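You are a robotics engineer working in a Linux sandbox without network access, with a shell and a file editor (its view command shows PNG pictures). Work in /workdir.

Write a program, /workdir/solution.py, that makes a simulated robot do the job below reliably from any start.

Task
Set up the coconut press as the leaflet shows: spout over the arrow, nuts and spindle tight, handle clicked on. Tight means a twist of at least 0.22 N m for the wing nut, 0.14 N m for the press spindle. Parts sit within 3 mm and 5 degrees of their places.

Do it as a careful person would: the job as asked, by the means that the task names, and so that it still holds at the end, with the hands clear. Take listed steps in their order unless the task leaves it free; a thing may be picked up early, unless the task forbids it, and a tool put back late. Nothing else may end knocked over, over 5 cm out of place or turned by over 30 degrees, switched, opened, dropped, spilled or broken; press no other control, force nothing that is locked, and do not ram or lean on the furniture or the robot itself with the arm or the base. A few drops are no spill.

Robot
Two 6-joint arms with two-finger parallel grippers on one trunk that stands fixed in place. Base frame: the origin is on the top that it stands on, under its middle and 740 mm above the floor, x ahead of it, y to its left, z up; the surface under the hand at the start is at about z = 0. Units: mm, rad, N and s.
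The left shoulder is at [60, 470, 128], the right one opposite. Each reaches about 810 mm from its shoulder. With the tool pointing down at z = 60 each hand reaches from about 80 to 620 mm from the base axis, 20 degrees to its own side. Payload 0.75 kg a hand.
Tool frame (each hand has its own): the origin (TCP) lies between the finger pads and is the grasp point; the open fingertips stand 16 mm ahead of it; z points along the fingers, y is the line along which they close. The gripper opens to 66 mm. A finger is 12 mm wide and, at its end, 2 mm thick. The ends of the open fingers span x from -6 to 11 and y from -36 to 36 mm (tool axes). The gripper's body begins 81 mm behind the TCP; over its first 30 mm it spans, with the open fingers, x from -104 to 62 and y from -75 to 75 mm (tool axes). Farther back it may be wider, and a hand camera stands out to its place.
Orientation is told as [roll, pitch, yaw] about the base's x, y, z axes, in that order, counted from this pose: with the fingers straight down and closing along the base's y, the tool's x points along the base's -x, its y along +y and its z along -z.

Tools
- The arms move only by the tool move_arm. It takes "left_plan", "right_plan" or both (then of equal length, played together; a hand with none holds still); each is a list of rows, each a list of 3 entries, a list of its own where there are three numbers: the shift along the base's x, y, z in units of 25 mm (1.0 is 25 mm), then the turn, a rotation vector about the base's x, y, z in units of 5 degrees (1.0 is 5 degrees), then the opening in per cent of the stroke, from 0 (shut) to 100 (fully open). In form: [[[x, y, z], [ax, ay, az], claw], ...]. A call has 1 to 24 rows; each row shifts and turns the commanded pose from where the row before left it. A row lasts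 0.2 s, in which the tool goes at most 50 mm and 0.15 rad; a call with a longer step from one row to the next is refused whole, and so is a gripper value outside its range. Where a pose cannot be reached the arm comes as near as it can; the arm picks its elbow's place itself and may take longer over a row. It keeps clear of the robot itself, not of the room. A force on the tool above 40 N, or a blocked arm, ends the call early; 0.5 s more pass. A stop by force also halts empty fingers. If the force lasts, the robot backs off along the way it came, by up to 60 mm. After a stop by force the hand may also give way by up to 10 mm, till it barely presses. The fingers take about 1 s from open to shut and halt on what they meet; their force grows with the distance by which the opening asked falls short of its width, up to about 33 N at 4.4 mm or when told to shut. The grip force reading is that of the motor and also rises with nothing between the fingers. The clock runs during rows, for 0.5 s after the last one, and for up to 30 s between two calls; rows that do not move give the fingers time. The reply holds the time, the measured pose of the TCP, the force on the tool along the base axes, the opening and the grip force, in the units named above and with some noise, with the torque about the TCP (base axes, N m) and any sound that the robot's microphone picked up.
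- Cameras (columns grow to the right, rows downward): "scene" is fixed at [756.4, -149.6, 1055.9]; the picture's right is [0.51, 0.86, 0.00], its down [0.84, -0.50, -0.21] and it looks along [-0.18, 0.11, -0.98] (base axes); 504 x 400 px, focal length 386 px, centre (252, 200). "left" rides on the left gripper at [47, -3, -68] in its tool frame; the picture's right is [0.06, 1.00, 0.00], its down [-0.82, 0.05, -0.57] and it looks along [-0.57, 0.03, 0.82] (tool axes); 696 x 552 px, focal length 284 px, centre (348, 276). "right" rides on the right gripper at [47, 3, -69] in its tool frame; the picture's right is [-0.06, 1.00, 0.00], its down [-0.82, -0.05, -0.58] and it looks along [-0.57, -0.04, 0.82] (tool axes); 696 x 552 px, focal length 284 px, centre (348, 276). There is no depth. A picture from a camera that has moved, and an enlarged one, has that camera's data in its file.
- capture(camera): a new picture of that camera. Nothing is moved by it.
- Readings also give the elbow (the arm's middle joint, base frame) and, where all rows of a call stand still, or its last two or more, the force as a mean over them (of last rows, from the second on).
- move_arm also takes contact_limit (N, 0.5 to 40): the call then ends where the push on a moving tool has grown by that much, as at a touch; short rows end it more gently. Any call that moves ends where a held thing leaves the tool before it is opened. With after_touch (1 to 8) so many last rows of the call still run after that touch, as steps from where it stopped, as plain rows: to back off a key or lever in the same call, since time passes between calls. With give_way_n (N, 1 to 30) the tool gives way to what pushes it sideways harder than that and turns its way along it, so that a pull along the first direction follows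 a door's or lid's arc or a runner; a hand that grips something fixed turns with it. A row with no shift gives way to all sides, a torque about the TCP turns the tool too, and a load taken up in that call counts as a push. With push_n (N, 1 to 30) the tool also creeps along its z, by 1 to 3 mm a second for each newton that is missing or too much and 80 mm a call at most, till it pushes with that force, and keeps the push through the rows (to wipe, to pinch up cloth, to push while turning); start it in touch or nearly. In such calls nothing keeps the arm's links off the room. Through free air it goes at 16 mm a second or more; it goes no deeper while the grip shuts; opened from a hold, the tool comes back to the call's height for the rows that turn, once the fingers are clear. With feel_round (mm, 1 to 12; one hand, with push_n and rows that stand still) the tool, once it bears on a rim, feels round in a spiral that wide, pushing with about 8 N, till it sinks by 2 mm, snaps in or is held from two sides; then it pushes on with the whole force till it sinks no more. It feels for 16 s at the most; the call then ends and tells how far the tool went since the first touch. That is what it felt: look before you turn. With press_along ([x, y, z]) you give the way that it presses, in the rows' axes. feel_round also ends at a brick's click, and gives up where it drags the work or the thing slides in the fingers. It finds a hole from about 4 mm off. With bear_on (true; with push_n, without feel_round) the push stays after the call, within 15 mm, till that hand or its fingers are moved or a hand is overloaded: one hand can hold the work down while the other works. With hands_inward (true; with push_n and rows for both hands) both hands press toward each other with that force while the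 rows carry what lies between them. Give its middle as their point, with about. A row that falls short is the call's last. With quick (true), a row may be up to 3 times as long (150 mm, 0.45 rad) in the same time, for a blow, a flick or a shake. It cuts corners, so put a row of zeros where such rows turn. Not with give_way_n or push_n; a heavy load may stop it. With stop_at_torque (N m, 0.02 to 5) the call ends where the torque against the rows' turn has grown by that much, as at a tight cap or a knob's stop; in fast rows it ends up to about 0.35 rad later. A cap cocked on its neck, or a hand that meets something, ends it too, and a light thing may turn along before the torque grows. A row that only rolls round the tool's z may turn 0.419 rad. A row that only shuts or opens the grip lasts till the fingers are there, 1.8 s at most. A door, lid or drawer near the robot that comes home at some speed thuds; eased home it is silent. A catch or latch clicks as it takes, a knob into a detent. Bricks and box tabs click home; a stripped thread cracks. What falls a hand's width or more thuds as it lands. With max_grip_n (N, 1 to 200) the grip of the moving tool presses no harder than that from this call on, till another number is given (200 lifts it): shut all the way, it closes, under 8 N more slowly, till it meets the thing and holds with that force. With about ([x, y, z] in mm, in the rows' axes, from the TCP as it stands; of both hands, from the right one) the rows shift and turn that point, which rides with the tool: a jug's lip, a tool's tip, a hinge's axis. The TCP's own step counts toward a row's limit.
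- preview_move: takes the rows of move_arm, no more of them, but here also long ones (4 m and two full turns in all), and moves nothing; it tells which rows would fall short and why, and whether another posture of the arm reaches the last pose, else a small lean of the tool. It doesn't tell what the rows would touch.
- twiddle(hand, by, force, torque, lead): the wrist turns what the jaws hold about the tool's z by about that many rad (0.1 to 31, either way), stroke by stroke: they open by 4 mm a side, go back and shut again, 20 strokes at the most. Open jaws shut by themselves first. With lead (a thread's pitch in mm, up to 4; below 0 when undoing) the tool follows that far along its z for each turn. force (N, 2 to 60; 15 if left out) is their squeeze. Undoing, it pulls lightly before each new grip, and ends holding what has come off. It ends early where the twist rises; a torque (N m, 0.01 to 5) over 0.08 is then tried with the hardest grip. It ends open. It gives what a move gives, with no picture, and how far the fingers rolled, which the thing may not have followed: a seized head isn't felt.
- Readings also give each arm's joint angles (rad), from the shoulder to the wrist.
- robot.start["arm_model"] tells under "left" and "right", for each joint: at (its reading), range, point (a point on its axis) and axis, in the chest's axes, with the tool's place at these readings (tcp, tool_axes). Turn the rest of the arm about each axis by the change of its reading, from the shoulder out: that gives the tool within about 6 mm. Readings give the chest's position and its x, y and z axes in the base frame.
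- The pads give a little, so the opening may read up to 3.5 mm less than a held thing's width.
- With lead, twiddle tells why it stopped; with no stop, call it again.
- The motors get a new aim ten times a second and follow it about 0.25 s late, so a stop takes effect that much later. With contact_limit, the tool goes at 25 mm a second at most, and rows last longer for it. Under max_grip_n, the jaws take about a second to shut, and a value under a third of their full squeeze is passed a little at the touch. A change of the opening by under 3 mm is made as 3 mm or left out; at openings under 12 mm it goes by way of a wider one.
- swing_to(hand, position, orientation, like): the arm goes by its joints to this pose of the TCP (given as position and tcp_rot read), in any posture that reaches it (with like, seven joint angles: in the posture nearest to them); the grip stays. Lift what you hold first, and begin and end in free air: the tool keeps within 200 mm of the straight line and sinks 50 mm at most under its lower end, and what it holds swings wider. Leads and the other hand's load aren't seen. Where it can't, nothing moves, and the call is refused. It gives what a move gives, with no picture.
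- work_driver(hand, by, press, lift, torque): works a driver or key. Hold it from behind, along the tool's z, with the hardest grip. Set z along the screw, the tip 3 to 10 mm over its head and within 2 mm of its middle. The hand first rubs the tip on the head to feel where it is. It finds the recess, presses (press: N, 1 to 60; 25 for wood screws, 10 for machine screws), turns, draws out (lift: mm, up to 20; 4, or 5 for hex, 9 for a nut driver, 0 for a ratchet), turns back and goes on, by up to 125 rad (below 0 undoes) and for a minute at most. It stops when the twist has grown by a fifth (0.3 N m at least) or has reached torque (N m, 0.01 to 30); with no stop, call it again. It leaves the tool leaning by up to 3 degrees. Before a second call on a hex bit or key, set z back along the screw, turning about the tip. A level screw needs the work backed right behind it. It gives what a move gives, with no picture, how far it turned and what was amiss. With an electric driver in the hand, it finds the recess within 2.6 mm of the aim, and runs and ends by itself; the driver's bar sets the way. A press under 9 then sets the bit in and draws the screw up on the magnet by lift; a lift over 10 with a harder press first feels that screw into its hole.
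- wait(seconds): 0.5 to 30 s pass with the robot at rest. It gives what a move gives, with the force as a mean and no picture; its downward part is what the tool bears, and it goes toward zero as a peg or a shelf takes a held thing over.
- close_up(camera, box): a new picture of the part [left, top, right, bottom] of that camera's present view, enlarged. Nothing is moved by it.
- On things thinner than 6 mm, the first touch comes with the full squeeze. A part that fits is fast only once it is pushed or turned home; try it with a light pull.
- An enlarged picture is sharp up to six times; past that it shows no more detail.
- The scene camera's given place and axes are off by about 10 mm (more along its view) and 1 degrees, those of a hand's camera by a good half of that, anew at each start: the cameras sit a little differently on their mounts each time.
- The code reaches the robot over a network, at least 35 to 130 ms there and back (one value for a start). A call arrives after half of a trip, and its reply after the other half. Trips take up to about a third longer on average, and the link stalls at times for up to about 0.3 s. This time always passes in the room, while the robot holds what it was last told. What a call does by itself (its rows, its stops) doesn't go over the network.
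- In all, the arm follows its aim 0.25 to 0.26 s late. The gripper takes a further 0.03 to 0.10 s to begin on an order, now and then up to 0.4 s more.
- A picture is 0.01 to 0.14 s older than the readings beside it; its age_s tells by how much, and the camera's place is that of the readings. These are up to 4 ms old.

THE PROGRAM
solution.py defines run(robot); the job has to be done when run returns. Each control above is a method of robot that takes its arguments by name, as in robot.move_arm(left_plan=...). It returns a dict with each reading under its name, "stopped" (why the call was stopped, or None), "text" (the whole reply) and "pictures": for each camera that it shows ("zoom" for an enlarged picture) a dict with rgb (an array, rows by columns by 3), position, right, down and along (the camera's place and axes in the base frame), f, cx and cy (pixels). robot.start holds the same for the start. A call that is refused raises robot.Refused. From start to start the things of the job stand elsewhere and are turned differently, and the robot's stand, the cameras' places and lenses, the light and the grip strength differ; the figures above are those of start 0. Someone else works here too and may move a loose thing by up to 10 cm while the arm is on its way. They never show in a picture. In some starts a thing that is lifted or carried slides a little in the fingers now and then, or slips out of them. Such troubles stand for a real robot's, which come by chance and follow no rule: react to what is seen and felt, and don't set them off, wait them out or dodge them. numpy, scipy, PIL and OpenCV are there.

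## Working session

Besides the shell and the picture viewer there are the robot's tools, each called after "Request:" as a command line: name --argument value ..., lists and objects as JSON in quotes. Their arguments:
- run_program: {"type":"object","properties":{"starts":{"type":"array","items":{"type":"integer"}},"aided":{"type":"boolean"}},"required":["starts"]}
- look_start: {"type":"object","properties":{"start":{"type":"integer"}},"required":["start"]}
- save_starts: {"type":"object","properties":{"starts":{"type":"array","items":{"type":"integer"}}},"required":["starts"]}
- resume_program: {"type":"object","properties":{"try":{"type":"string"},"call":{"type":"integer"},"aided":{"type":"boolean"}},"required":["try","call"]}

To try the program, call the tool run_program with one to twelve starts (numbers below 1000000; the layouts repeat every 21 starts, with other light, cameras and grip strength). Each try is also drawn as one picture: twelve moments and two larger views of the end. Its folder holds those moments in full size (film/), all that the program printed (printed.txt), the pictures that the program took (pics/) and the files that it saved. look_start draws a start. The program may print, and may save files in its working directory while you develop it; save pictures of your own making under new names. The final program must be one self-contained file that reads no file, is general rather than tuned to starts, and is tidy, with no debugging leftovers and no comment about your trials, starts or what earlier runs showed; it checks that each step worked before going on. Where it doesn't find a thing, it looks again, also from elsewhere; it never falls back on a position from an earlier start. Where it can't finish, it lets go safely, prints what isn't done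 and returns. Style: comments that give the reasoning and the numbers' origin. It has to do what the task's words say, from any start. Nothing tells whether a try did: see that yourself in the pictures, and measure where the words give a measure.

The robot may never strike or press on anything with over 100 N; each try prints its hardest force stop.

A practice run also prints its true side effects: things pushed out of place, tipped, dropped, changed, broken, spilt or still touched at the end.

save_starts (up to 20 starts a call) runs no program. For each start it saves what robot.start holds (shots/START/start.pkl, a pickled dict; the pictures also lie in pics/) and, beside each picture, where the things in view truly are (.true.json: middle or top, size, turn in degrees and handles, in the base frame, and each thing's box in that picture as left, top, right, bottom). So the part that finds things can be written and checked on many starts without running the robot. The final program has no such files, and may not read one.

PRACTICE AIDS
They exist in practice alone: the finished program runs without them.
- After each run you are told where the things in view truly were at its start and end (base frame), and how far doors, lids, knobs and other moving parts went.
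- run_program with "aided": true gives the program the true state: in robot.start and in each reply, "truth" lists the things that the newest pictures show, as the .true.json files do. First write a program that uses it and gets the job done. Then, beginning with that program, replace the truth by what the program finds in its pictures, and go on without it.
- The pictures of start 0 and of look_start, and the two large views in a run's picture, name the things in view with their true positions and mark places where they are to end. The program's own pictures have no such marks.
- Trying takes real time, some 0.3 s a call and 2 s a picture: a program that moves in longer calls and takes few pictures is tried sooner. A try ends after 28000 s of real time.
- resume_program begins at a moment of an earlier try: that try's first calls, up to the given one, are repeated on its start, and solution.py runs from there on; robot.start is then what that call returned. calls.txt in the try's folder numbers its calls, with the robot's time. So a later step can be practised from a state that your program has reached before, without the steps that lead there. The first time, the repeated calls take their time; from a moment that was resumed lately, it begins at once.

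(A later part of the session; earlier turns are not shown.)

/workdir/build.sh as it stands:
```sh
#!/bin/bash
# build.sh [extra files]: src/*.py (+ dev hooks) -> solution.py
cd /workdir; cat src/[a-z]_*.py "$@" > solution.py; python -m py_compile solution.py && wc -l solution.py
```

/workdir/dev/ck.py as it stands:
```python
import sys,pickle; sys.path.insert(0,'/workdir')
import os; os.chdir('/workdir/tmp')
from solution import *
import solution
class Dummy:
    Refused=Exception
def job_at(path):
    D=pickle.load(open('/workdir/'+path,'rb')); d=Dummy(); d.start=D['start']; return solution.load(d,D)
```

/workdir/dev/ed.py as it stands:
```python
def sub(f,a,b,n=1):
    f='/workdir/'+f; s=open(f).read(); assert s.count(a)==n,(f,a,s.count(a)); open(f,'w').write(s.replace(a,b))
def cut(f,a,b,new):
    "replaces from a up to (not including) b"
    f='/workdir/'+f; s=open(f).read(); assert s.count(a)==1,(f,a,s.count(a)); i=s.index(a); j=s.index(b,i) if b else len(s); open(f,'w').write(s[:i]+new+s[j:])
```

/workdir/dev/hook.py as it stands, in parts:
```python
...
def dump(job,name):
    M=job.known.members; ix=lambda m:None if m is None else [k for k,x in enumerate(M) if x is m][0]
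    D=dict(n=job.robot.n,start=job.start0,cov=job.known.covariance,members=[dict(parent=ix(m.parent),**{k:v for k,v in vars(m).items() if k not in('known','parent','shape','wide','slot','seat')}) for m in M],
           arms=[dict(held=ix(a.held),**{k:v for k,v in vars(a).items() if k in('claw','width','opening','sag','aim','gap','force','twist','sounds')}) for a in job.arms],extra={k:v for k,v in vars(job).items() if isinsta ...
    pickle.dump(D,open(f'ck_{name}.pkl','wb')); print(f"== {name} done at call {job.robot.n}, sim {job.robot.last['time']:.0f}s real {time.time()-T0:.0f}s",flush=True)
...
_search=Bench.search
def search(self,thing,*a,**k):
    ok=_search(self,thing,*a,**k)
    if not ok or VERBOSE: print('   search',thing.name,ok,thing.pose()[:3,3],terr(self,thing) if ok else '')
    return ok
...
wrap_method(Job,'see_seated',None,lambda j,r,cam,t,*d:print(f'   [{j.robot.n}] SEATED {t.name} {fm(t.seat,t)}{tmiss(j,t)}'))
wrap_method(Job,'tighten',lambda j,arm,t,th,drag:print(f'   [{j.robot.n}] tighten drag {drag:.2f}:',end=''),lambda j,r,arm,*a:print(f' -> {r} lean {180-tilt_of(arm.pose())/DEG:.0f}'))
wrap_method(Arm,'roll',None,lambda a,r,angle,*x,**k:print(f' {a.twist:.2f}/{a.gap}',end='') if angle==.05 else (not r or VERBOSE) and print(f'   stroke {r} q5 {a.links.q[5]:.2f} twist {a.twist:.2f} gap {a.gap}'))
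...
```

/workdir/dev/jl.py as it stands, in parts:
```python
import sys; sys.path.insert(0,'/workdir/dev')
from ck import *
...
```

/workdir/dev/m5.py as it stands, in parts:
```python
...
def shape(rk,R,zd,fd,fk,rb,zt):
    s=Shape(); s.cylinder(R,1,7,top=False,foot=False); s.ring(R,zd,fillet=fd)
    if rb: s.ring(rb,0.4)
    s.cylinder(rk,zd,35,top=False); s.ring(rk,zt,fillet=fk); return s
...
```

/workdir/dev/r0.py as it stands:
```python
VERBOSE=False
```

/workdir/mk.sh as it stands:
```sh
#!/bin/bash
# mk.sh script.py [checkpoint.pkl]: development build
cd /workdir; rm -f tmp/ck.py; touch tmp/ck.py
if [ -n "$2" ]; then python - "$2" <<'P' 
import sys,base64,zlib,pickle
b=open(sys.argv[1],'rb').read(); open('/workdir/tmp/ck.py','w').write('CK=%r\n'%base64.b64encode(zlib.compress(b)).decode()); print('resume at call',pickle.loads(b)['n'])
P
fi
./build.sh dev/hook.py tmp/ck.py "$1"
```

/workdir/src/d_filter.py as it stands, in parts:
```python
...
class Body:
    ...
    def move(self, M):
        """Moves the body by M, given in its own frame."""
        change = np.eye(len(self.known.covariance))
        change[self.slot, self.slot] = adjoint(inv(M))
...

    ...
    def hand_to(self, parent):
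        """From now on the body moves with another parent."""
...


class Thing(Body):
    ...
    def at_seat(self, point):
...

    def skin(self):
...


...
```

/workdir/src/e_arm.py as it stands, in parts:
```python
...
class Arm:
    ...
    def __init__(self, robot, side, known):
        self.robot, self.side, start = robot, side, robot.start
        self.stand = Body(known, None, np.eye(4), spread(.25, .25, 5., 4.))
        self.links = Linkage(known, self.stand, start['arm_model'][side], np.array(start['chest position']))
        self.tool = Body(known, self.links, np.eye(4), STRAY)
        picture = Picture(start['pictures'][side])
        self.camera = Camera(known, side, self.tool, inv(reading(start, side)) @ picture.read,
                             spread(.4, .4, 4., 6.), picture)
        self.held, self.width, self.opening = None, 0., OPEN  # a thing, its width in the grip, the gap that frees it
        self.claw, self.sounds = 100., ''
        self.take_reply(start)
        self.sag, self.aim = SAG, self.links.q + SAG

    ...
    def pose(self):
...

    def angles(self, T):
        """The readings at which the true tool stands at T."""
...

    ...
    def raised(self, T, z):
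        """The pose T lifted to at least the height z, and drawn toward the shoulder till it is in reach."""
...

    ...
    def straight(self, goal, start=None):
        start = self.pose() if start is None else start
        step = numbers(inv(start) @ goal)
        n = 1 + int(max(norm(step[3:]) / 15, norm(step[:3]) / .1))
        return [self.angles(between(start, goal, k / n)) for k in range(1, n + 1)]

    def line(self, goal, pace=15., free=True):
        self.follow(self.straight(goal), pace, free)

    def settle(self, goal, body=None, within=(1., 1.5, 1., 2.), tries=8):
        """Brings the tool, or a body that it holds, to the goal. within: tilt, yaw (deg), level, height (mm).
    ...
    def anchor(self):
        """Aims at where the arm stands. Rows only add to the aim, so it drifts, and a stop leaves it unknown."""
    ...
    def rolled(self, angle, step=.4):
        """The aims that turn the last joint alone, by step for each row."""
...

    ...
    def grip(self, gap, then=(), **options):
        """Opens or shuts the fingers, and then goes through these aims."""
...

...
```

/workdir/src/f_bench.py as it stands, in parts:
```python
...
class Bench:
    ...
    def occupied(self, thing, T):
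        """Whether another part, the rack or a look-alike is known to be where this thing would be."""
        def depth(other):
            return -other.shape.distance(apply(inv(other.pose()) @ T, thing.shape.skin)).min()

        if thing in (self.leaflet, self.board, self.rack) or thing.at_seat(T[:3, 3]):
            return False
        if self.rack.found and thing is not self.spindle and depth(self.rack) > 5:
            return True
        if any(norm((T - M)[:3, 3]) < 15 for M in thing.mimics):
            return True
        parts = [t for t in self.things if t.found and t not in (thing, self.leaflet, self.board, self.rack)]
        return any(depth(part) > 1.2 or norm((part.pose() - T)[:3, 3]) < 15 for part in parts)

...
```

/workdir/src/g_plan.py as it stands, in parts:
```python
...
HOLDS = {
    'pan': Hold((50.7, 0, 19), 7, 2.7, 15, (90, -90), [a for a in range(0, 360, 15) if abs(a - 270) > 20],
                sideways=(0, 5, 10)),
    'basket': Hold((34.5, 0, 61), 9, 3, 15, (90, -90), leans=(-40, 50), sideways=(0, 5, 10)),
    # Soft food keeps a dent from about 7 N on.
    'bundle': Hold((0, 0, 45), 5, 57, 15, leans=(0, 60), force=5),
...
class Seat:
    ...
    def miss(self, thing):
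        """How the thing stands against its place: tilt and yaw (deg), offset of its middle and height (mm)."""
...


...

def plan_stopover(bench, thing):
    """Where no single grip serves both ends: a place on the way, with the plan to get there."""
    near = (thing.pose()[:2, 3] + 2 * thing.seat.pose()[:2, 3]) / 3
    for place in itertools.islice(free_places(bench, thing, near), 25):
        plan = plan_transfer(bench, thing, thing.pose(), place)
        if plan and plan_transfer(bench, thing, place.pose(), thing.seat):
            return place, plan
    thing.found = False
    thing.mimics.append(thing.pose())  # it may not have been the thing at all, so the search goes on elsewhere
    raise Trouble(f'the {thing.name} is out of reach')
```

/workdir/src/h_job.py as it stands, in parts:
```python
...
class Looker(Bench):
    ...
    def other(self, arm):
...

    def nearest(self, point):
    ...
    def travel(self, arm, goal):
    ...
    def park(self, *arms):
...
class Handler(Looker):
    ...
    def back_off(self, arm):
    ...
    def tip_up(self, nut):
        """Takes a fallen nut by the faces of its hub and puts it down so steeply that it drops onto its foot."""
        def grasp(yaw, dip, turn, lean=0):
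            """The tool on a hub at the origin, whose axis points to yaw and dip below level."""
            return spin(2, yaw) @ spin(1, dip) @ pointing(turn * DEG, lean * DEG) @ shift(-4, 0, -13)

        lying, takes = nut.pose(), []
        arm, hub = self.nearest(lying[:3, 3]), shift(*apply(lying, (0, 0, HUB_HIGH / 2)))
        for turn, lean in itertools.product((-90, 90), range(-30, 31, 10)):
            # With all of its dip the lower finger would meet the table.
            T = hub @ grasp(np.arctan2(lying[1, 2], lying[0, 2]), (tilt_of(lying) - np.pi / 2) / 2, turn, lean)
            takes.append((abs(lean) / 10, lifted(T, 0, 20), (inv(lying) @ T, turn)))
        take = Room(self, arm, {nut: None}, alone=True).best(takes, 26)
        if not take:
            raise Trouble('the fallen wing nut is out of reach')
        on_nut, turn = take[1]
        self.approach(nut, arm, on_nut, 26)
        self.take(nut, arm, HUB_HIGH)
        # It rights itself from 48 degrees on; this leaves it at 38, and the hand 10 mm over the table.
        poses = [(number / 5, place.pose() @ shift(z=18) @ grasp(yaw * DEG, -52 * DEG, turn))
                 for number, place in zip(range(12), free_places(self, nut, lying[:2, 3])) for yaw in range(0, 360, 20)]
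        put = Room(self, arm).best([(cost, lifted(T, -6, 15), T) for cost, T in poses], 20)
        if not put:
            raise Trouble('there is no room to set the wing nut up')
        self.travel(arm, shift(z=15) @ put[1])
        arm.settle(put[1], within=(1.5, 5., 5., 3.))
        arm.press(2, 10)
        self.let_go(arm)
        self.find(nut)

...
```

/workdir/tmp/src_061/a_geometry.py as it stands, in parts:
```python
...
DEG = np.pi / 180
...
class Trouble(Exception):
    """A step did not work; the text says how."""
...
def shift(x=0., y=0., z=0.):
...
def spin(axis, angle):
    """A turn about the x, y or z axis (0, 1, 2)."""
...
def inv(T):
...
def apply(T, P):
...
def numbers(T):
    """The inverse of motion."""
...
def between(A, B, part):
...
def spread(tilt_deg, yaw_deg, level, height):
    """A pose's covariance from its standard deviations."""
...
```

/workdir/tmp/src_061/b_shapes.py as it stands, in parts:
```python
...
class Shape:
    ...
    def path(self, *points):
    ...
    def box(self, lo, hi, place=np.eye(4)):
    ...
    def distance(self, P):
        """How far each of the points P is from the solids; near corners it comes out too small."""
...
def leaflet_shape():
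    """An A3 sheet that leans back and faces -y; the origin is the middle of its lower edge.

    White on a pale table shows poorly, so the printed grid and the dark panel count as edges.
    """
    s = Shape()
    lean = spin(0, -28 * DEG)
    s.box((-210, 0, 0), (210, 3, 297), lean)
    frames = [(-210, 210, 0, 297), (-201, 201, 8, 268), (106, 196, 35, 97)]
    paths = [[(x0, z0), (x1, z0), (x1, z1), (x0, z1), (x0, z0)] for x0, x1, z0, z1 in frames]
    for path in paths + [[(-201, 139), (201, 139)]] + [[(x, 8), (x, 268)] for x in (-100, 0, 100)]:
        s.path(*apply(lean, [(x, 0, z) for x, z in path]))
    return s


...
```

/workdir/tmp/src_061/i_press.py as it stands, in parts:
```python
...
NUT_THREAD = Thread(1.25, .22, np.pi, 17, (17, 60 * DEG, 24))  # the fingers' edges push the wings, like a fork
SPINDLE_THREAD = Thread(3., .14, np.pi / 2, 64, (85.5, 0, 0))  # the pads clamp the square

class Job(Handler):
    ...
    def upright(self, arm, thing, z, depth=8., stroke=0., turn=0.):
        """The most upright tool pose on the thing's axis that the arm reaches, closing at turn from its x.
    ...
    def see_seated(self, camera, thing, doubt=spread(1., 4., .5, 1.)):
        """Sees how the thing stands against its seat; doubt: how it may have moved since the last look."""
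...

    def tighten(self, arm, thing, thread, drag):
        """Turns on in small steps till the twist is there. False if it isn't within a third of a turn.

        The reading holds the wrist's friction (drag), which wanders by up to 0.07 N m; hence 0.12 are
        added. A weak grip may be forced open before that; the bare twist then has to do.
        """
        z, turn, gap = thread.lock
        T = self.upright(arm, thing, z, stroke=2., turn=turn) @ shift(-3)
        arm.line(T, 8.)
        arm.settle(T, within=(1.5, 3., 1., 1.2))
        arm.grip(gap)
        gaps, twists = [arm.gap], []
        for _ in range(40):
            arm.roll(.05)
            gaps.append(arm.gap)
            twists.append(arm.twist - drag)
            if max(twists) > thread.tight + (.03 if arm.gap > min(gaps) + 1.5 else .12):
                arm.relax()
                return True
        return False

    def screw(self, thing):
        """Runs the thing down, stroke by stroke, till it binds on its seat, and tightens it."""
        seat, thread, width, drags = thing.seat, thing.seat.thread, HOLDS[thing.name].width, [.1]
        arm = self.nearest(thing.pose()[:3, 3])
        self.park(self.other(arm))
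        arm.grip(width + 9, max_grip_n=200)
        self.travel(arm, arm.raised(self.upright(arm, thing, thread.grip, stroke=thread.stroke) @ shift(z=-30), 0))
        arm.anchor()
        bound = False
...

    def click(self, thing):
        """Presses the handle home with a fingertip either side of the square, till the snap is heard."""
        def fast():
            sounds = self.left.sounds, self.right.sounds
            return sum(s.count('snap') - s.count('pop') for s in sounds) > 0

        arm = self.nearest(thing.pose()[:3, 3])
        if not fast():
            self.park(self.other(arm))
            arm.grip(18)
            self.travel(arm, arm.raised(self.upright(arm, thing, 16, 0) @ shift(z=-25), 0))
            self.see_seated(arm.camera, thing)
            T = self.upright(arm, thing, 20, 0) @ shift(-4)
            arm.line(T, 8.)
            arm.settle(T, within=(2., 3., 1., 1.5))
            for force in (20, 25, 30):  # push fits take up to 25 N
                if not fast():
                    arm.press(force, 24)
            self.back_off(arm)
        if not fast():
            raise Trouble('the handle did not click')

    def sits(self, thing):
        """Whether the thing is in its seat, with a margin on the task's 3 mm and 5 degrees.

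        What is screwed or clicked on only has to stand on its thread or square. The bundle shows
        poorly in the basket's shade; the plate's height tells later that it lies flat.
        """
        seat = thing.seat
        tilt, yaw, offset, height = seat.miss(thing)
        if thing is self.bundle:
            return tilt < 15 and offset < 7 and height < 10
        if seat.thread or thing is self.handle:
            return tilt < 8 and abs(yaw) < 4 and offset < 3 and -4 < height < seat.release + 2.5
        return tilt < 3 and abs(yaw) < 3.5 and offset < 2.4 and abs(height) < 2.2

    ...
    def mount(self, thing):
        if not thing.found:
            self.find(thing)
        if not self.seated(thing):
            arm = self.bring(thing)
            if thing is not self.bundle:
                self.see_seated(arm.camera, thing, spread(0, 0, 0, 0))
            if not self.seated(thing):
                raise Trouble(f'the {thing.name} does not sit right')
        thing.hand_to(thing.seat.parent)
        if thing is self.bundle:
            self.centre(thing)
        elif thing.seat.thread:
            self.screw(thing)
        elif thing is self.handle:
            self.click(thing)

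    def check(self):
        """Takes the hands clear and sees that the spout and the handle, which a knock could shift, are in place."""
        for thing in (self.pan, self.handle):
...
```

```bash
cd /workdir && cat > tmp/e.py <<'E'
import sys; sys.path.insert(0,'/workdir/dev')
from ed import *
f='src/e_arm.py'
cut(f,'''        start = self.pose() if start is None else start
''','''    def line(''','''        """The readings along a straight line; the last joint never takes the short way through its stop."""
        start = self.pose() if start is None else start
        step, roll = numbers(inv(start) @ goal), self.angles(goal)[5] - self.angles(start)[5]
        n = 1 + int(max(norm(step[3:]) / 15, norm(step[:3]) / .1))
        return [self.angles(between(start, goal @ spin(2, -roll), part) @ spin(2, part * roll))
                for part in np.arange(1, n + 1) / n]

''')
f='src/i_press.py'
sub(f,"(85.5, 0, 0))","(86.5, 0, 0))")
cut(f,'''    def screw(self, thing):''','''    def click(''','''    def stroke(self, arm, thing, torque):
        """Grips the thing, turns it on and lets go. False if the twist grew by torque on the way."""
        seat, thread, width = thing.seat, thing.seat.thread, HOLDS[thing.name].width
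        arm.grip(width - 8)
        if abs(arm.gap - width) > 4:
            thing.found = False
            raise Trouble(f'the fingers missed the {thing.name}')
        # Till the thread has taken, a light push keeps the thing on it.
        push = {'push_n': 3} if seat.miss(thing)[3] > seat.release - 1 else {}
        start = arm.links.q[5]
        free = arm.roll(thread.stroke / 2 - arm.aim[5], .25, stop_at_torque=torque, **push)
        if free and not push:
            arm.drags.append(arm.twist)
        turned = arm.links.q[5] - start
        thing.move(spin(2, -turned) @ shift(z=-thread.pitch * turned / (2 * np.pi)))
        if push:
            self.see_seated(arm.camera, thing, spread(2., 4., 1.5, 1.5))
            if not self.sits(thing):  # it would fall if it were let go
                thing.hand_to(arm.tool)
                arm.held, arm.width, arm.opening = thing, width, width + 9
                raise Trouble(f'the {thing.name} has come off its thread')
        arm.grip(width + 9, then=arm.rolled(-thread.stroke) if free else ())
        return free

    def screw(self, thing):
        """Runs the thing down, stroke by stroke, till it binds on its seat, and tightens it."""
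        seat, thread, opening = thing.seat, thing.seat.thread, HOLDS[thing.name].width + 9
        arm = self.nearest(thing.pose()[:3, 3])
        self.park(self.other(arm))
        arm.grip(opening, max_grip_n=200)
        self.travel(arm, arm.raised(self.upright(arm, thing, thread.grip, stroke=thread.stroke) @ shift(z=-30), 0))
        arm.anchor()
        bound = False
        for number in range(int(seat.release / thread.pitch * 2 * np.pi / thread.stroke) + 8):
            if number % 4 == 0 or bound:
                self.see_seated(arm.camera, thing)
            low = seat.miss(thing)[3] < 2  # any higher, it is the fingers that bind
            if bound and low:
                tight = self.tighten(arm, thing, thread)
                arm.grip(opening)
                self.see_seated(arm.camera, thing)
                if tight:
                    return self.back_off(arm)
            T = self.upright(arm, thing, thread.grip, stroke=thread.stroke)
            if number == 0 or bound:
                arm.line(T, 8.)
            arm.settle(T, within=(1.5, 3., 1.2, 1.5))
            bound = not self.stroke(arm, thing, .6 * thread.tight if low else .18)
        raise Trouble(f'the {thing.name} does not come tight')

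''')
sub(f,"def tighten(self, arm, thing, thread, drag):","def tighten(self, arm, thing, thread):")
sub(f,"The reading holds the wrist's friction (drag), which","The reading holds the wrist's friction, which")
sub(f,"twists.append(arm.twist - drag)","twists.append(arm.twist - np.median(arm.drags))")
cut(f,'''        if seat.thread or thing is self.handle:
''','''        return tilt < 3 and''','''        if thing is self.handle:
            return tilt < 8 and abs(yaw) < 4 and offset < 3 and -4 < height < seat.release + 2.5
        if seat.thread:
            return tilt < 3.5 and offset < 2.2 and -4 < height < seat.release + 2.5
''')
sub('src/e_arm.py',"""        self.claw, self.sounds = 100., ''
""","""        self.claw, self.sounds = 100., ''
        self.drags = [.1]  # the twist that the wrist's friction alone gives, as read in free strokes
""")
f='src/f_bench.py'
cut(f,'''        """Whether another part, the rack''','''    def search(''','''        """Whether something else is known to be where this thing would be."""
        def depth(other):
            return -other.shape.distance(apply(inv(other.pose()) @ T, thing.shape.skin)).min()

        if thing in (self.leaflet, self.board, self.rack) or thing.at_seat(T[:3, 3]):
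            return False
        if self.rack.found and thing is not self.spindle and depth(self.rack) > 5:
            return True
        x, y, _ = apply(inv(self.leaflet.pose() @ LEAFLET_LEAN) @ T, thing.shape.skin.mean(0))
        if self.leaflet.found and abs(x) < 210 and y > 0:  # what seems to be behind the leaflet is drawn on it
            return True
        parts = [t for t in self.things if t.found and t not in (thing, self.leaflet, self.board, self.rack)]
        places = [part.pose() for part in parts] + thing.mimics
        return any(depth(part) > 1.2 for part in parts) or any(norm((P - T)[:3, 3]) < 15 for P in places)

''')
f='src/b_shapes.py'
sub(f,'''    lean = spin(0, -28 * DEG)
    s.box((-210, 0, 0), (210, 3, 297), lean)''','''    s.box((-210, 0, 0), (210, 3, 297), LEAFLET_LEAN)''')
sub(f,"s.path(*apply(lean, [(x, 0, z)","s.path(*apply(LEAFLET_LEAN, [(x, 0, z)")
sub('dev/hook.py',"lambda j,arm,t,th,drag:print(f'   [{j.robot.n}] tighten drag {drag:.2f}:',end='')","lambda j,arm,t,th:print(f'   [{j.robot.n}] tighten drag {np.median(arm.drags):.2f}:',end='')")
sub('dev/hook.py',"'twist','sounds')","'twist','sounds','drags')")
E
python tmp/e.py; grep -n -B3 -A12 "^BOARD_TOP\|^BASE_TOP" src/b_shapes.py | head -50
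```

```text
134-
135-# The sizes were measured in close-ups. Each origin lies under the middle of the thing's foot.
136-POST_X = 72.      # the posts stand this far either side of the base's middle
137:BOARD_TOP, RACK_TOP, BASE_TOP = 10., 29., 18.
138-SPINDLE_SUNK = 24.  # it stands that deep in a hole of the rack
139-SHOULDER_Z = 133.  # the beam rests on the posts' shoulders
140-STUD_TOP = 160.
141-BEAM_HIGH, BUNDLE_HIGH, HUB_HIGH = 18., 55., 11.
142-PAN_FLOOR = 4.
143-
144-
145-def base_shape():
146-    s = Shape()
147-    s.block((-100, -70, 0), (100, 70, BASE_TOP), 4.8)
148-    s.cylinder(57, BASE_TOP, 22.8, bore=53)
149-    s.ring(53, BASE_TOP)
```

```bash
cd /workdir && cat > tmp/e.py <<'E'
import sys; sys.path.insert(0,'/workdir/dev')
from ed import *
sub('src/b_shapes.py',"PAN_FLOOR = 4.\n","PAN_FLOOR = 4.\nLEAFLET_LEAN = spin(0, -28 * DEG)\n")
f='src/g_plan.py'
cut(f,"    thing.found = False\n    thing.mimics",None,"    raise beyond_reach(thing)\n\n\n")
sub(f,'''def plan_stopover(''','''def beyond_reach(thing):
    """What no hand can get at may not be the thing at all, so the search is to go on elsewhere."""
    thing.found = False
    thing.mimics.append(thing.pose())
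    return Trouble(f'the {thing.name} is out of reach')


def plan_stopover(''')
sub('src/h_job.py',"raise Trouble('the fallen wing nut is out of reach')","raise beyond_reach(nut)")
E
python tmp/e.py; tail -c 300 src/g_plan.py; ./mk.sh dev/r0.py runs/062_start48/ck_5beam.pkl
```

```text
g.seat.pose()[:2, 3]) / 3
    for place in itertools.islice(free_places(bench, thing, near), 25):
        plan = plan_transfer(bench, thing, thing.pose(), place)
        if plan and plan_transfer(bench, thing, place.pose(), thing.seat):
            return place, plan
    raise beyond_reach(thing)


resume at call 364
2311 solution.py
```

Request:
resume_program --try "062_start48" --call 364 --aided true

```text
start 48: the program ran to its end; ended at 1189 s after 466 calls; force stops 0; side effects: none; picture: runs/065_start48/film.png
truly, at the start (base frame, mm): coconut press base middle [509.0, 63.0, 80.0], turned 87.0 degrees; drip pan middle [613.0, -209.0, 23.0], turned 16.0 degrees; pierced basket middle [399.0, -360.0, 42.0], turned -67.0 degrees; grated coconut bundle middle [445.0, -175.0, 38.0], turned 90.0 degrees; pressing plate middle [612.0, -352.0, 28.0], turned 146.0 degrees; cross beam middle [659.0, 319.0, 41.0], turned 90.0 degrees; wing nut middle [579.0, 254.0, 40.0], turned 90.0 degrees; wing nut middle [579.0, 329.0, 40.0], turned 90.0 degrees; press spindle middle [498.0, 398.0, 49.0], turned 90.0 degrees; red press handle middle [479.0, 288.0, 37.0], turned 90.0 degrees; coconut press leaflet middle [192.0, 21.0, 133.0], turned 89.0 degrees; press parts board middle [530.0, -235.0, 5.0], turned 90.0 degrees; press parts rack middle [559.0, 339.0, 15.0], turned 90.0 degrees
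truly, at the end (base frame, mm): coconut press base middle [359.0, 25.0, 80.0], turned 90.0 degrees; drip pan middle [373.0, 25.0, 31.0], turned 90.0 degrees; pierced basket middle [358.0, 25.0, 57.0], turned -54.0 degrees; pressing plate middle [359.0, 25.0, 95.0], turned -171.0 degrees; cross beam middle [358.0, 26.0, 145.0], turned 90.0 degrees; wing nut middle [359.0, -47.0, 162.0], turned -6.0 degrees; wing nut middle [359.0, 97.0, 162.0], turned 31.0 degrees; press spindle middle [358.0, 26.0, 158.0], turned 28.0 degrees; red press handle middle [358.0, 26.0, 196.0], turned 117.0 degrees; press parts rack middle [559.0, 339.0, 15.0], turned 90.0 degrees; press parts board middle [530.0, -235.0, 5.0], turned 90.0 degrees
```

```bash
cd /workdir && cut -c1-200 runs/065_start48/printed.txt | grep -v "sees base" | sed -E 's/SEATED //; s/yaw 0.0 //; s/xy \[[^]]*\] //; s/ +/ /g' | head -80
```

```text
[366] take wing nut left lean 25/0 at [577.3 253.3 29. ]
 gap 36.8 32.7
 [384] l tilt 0.3 off 3.9 h 21.5 f [-2.0, 2.0, -0.5]
 [388] l tilt 0.4 off 0.8 h 15.1 f [1.2, -2.7, -1.3]
 [392] l tilt 0.4 off 0.5 h 7.8 f [0.0, -1.5, -1.9]
 [395] wing nut tilt 0.5 off 0.4 h 7.7 TRUE rel [ 0. -72. 170.] yaw -60.0 tilt 0
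 [402] wing nut tilt 0.2 off 0.4 h 8.0 TRUE rel [ 0. -72. 170.] yaw -60.0 tilt 0
 [408] wing nut tilt 0.4 off 0.4 h 6.9 TRUE rel [ 0. -72. 169.] yaw -213.0 tilt 0
 [413] wing nut tilt 0.2 off 0.4 h 6.2 TRUE rel [ 0. -72. 168.] yaw -32.0 tilt 0
 [424] wing nut tilt 0.1 off 0.3 h 5.2 TRUE rel [ 0. -72. 167.] yaw -32.0 tilt 0
 [439] wing nut tilt 0.1 off 0.3 h 2.6 TRUE rel [ 0. -72. 165.] yaw -32.0 tilt 0
 [460] wing nut tilt 0.2 off 0.3 h 0.2 TRUE rel [ 0. -72. 162.] yaw -33.0 tilt 0
 [464] STOPPED stopped in row 6 (right hand): the torque grew by the amount asked; the commanded pose is now the measured one
 stroke False q5 -0.56 twist 0.04 gap 36.8
 [467] wing nut tilt 0.5 off 0.2 h 0.2 TRUE rel [ 0. -72. 162.] yaw -90.0 tilt 0
 [467] tighten drag 0.06: 0.03/23.8 0.00/23.8 0.01/23.8 0.05/23.8 0.03/23.8 0.01/23.8 0.16/24.3 0.31/24.8 0.36/24.9 0.41/25.1 -> True lean 0
 [482] wing nut tilt 0.2 off 0.2 h 0.1 TRUE rel [ 0. -72. 162.] yaw -96.0 tilt 0
== 6nut done at call 483, sim 727s real 238s
[483] take wing nut left lean 0/0 at [577. 328.2 29. ]
 gap 36.8 32.5
 [504] l tilt 0.2 off 2.6 h 24.8 f [4.2, -4.3, 1.4]
 [507] l tilt 0.2 off 0.7 h 14.9 f [1.9, -2.6, 0.9]
 [517] l tilt 0.1 off 0.1 h 8.1 f [1.5, -2.4, 0.3]
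 [520] wing nut tilt 0.0 off 0.2 h 8.0 TRUE rel [ 0. 72. 170.] yaw -46.0 tilt 0
 [525] wing nut tilt 0.1 off 0.2 h 7.8 TRUE rel [ 0. 72. 170.] yaw -46.0 tilt 0
 [530] wing nut tilt 0.2 off 0.1 h 7.4 TRUE rel [ 0. 72. 169.] yaw -141.0 tilt 0
 [535] wing nut tilt 0.2 off 0.2 h 6.9 TRUE rel [ 0. 72. 169.] yaw 40.0 tilt 0
 [542] wing nut tilt 0.1 off 0.2 h 6.3 TRUE rel [ 0. 72. 168.] yaw -141.0 tilt 0
 [550] wing nut tilt 0.3 off 0.2 h 5.4 TRUE rel [ 0. 72. 167.] yaw 39.0 tilt 0
 [569] wing nut tilt 0.4 off 0.2 h 2.9 TRUE rel [ 0. 72. 165.] yaw 38.0 tilt 0
 [584] wing nut tilt 0.3 off 0.2 h 0.5 TRUE rel [ 0. 72. 162.] yaw 39.0 tilt 0
 [586] STOPPED stopped in row 9 (left hand): the torque grew by the amount asked; the commanded pose is now the measured one
 stroke False q5 0.08 twist -0.01 gap 36.8
 [589] wing nut tilt 0.3 off 0.2 h 0.3 TRUE rel [ 0. 72. 162.] yaw -56.0 tilt 0
 [589] tighten drag 0.08: 0.05/23.8 0.04/23.8 0.07/23.8 0.05/23.8 0.03/23.8 0.09/23.8 0.10/24.1 0.41/24.8 0.50/24.8 -> True lean 0
 [604] wing nut tilt 0.2 off 0.2 h 0.5 TRUE rel [ 0. 72. 162.] yaw -59.0 tilt 0
== 7nut done at call 605, sim 912s real 490s
[605] take spindle left lean 20/0 at [496.6 398.5 5. ]
 gap 30.9 32.9
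 [623] l tilt 0.7 off 2.7 h 47.2 f [-3.1, 4.6, -4.5]
 [625] l tilt 0.5 off 1.1 h 49.2 f [1.5, -3.0, -2.3]
 [646] l tilt 0.6 off 0.2 h 11.2 f [0.2, -1.4, 1.1]
 [649] left sees spindle 0.66 n150 moved [0.2 0.2 4.5] [-0.2 2.5 -0.3] err [-2.2 -1.1 0.5] yaw -0.8 tilt 0.2/0
 [649] spindle tilt 0.3 off 0.3 h 11.4 TRUE rel [ -1. 1. 170.] yaw -62.0 tilt 0
 [654] spindle tilt 0.3 off 0.3 h 11.3 TRUE rel [ -1. 1. 170.] yaw -62.0 tilt 0
 [667] spindle tilt 0.4 off 0.2 h 10.8 TRUE rel [ 0. 0. 169.] yaw -101.0 tilt 0
 [676] spindle tilt 0.3 off 0.2 h 10.1 TRUE rel [ -1. 0. 169.] yaw -191.0 tilt 0
 [686] left sees spindle 0.63 n129 moved [ 0.7 0.5 -1.4] [-0.5 1.4 0.3] err [-2.4 -0.7 0.5] yaw 0.1 tilt 0.3/0
 [686] spindle tilt 0.2 off 0.3 h 8.8 TRUE rel [ -1. 1. 167.] yaw -12.0 tilt 0
 [708] spindle tilt 0.4 off 0.3 h 5.5 TRUE rel [ -1. 1. 164.] yaw -12.0 tilt 0
 [725] spindle tilt 0.4 off 0.4 h 2.8 TRUE rel [ -1. 1. 161.] yaw -13.0 tilt 0
 [740] spindle tilt 0.6 off 0.4 h -0.5 TRUE rel [ -1. 1. 158.] yaw -13.0 tilt 0
 [749] STOPPED stopped in row 4 (left hand): the torque grew by the amount asked; the commanded pose is now the measured one
 stroke False q5 -0.17 twist -0.08 gap 31.0
 [752] spindle tilt 0.6 off 0.4 h -0.5 TRUE rel [ -1. 1. 158.] yaw -47.0 tilt 0
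 [752] tighten drag 0.08: 0.20/9.4 0.29/9.4 0.31/9.4 0.29/9.4 0.32/9.4 0.29/9.4 0.52/9.8 -> True lean 2
 [772] spindle tilt 0.6 off 0.2 h -1.4 TRUE rel [ -1. 1. 158.] yaw -62.0 tilt 0
== 8spindle done at call 773, sim 1115s real 755s
[773] take handle left lean 15/0 at [476.8 288.3 29. ]
 [785] left sees handle 0.88 n201 moved [ 0.1 -0.2 0.1] [ 0.1 -1.6 0.5] err [-2.2 -0.9 -0.5] yaw 0.4 tilt 0.5/0
 gap 22.8 33.0
 [789] left sees spindle 0.48 n23 NO moved [ 0. 0. -0.] [-0.1 -0.7 -0.3] err [-2.3 -0.9 -0.7] yaw -0.4 tilt 0.6/0
 [789] l tilt 0.3 yaw -0.0 off 1.0 h 26.3 f [2.7, -5.5, 2.1]
 [792] left sees spindle 0.54 n24 moved [0. 0.1 0. ] [ 0. -0.9 -0. ] err [-2.4 -0.8 -0.7] yaw -0.4 tilt 0.6/0
 [792] l tilt 0.5 yaw 0.4 off 0.1 h 20.5 f [2.5, -3.0, 1.1]
 [806] left sees spindle 0.50 n33 moved [ 0. -0. 0.] [ 0.1 -0.7 0.5] err [-2.5 -0.8 -0.7] yaw -0.4 tilt 0.6/0
 [806] l tilt 0.7 yaw -0.3 off 1.1 h 1.9 f [1.3, -3.5, 0.2]
 [809] left sees handle 0.84 n209 moved [ 0.6 -0.5 0.1] [ 1.8 0.2 -1.4] err [-2.7 -0.5 -0.3] yaw 0.3 tilt 0.4/0
 [809] left sees spindle 0.48 n35 NO moved [-0. -0. 0.] [ 0.2 -0.5 0.3] err [-2.5 -0.8 -0.7] yaw -0.4 tilt 0.6/0
 [809] handle tilt 0.5 yaw -0.2 off 0.4 h 1.5 TRUE rel [ -1. 0. 197.] yaw 27.0 tilt 0
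 [813] left sees spindle 0.46 n28 NO moved [ 0. 0. -0.] [0. 0.7 0.2] err [-2.5 -0.8 -0.7] yaw -0.4 tilt 0.6/0
 [813] handle tilt 0.8 yaw -0.4 off 0.5 h 1.6 TRUE rel [ -1. 0. 197.] yaw 27.0 tilt 0
 [823] heard: snap
 [824] pressed 20 {}
== 9handle done at call 825, sim 1179s real 828s
 [829] pan tilt 0.3 yaw 0.3 off 0.2 h -0.0 TRUE rel [14. 0. 31.] tilt 0
 [830] handle tilt 0.8 yaw -0.4 off 0.3 h 1.0 TRUE rel [ -1. 1. 196.] yaw 27.0 tilt 0
ALL DONE
 
```

```bash
cd /workdir && ./mk.sh dev/r0.py && cat > summ2.sh <<'E'
#!/bin/bash
# only the unusual
for d in runs/$1_*; do echo "=== $d"; grep -E "ALL DONE|Mishap|Trouble|Error|heard: [^s]|STOPPED.*(force|left the)|OUT OF|find |-> False|tighten.*/3[0-9]\.[0-9] " $d/printed.txt | sed -E 's/; the commanded.*//; s/ +/ /g' | cut -c1-170; done
E
chmod +x summ2.sh
```

```text
2310 solution.py
```

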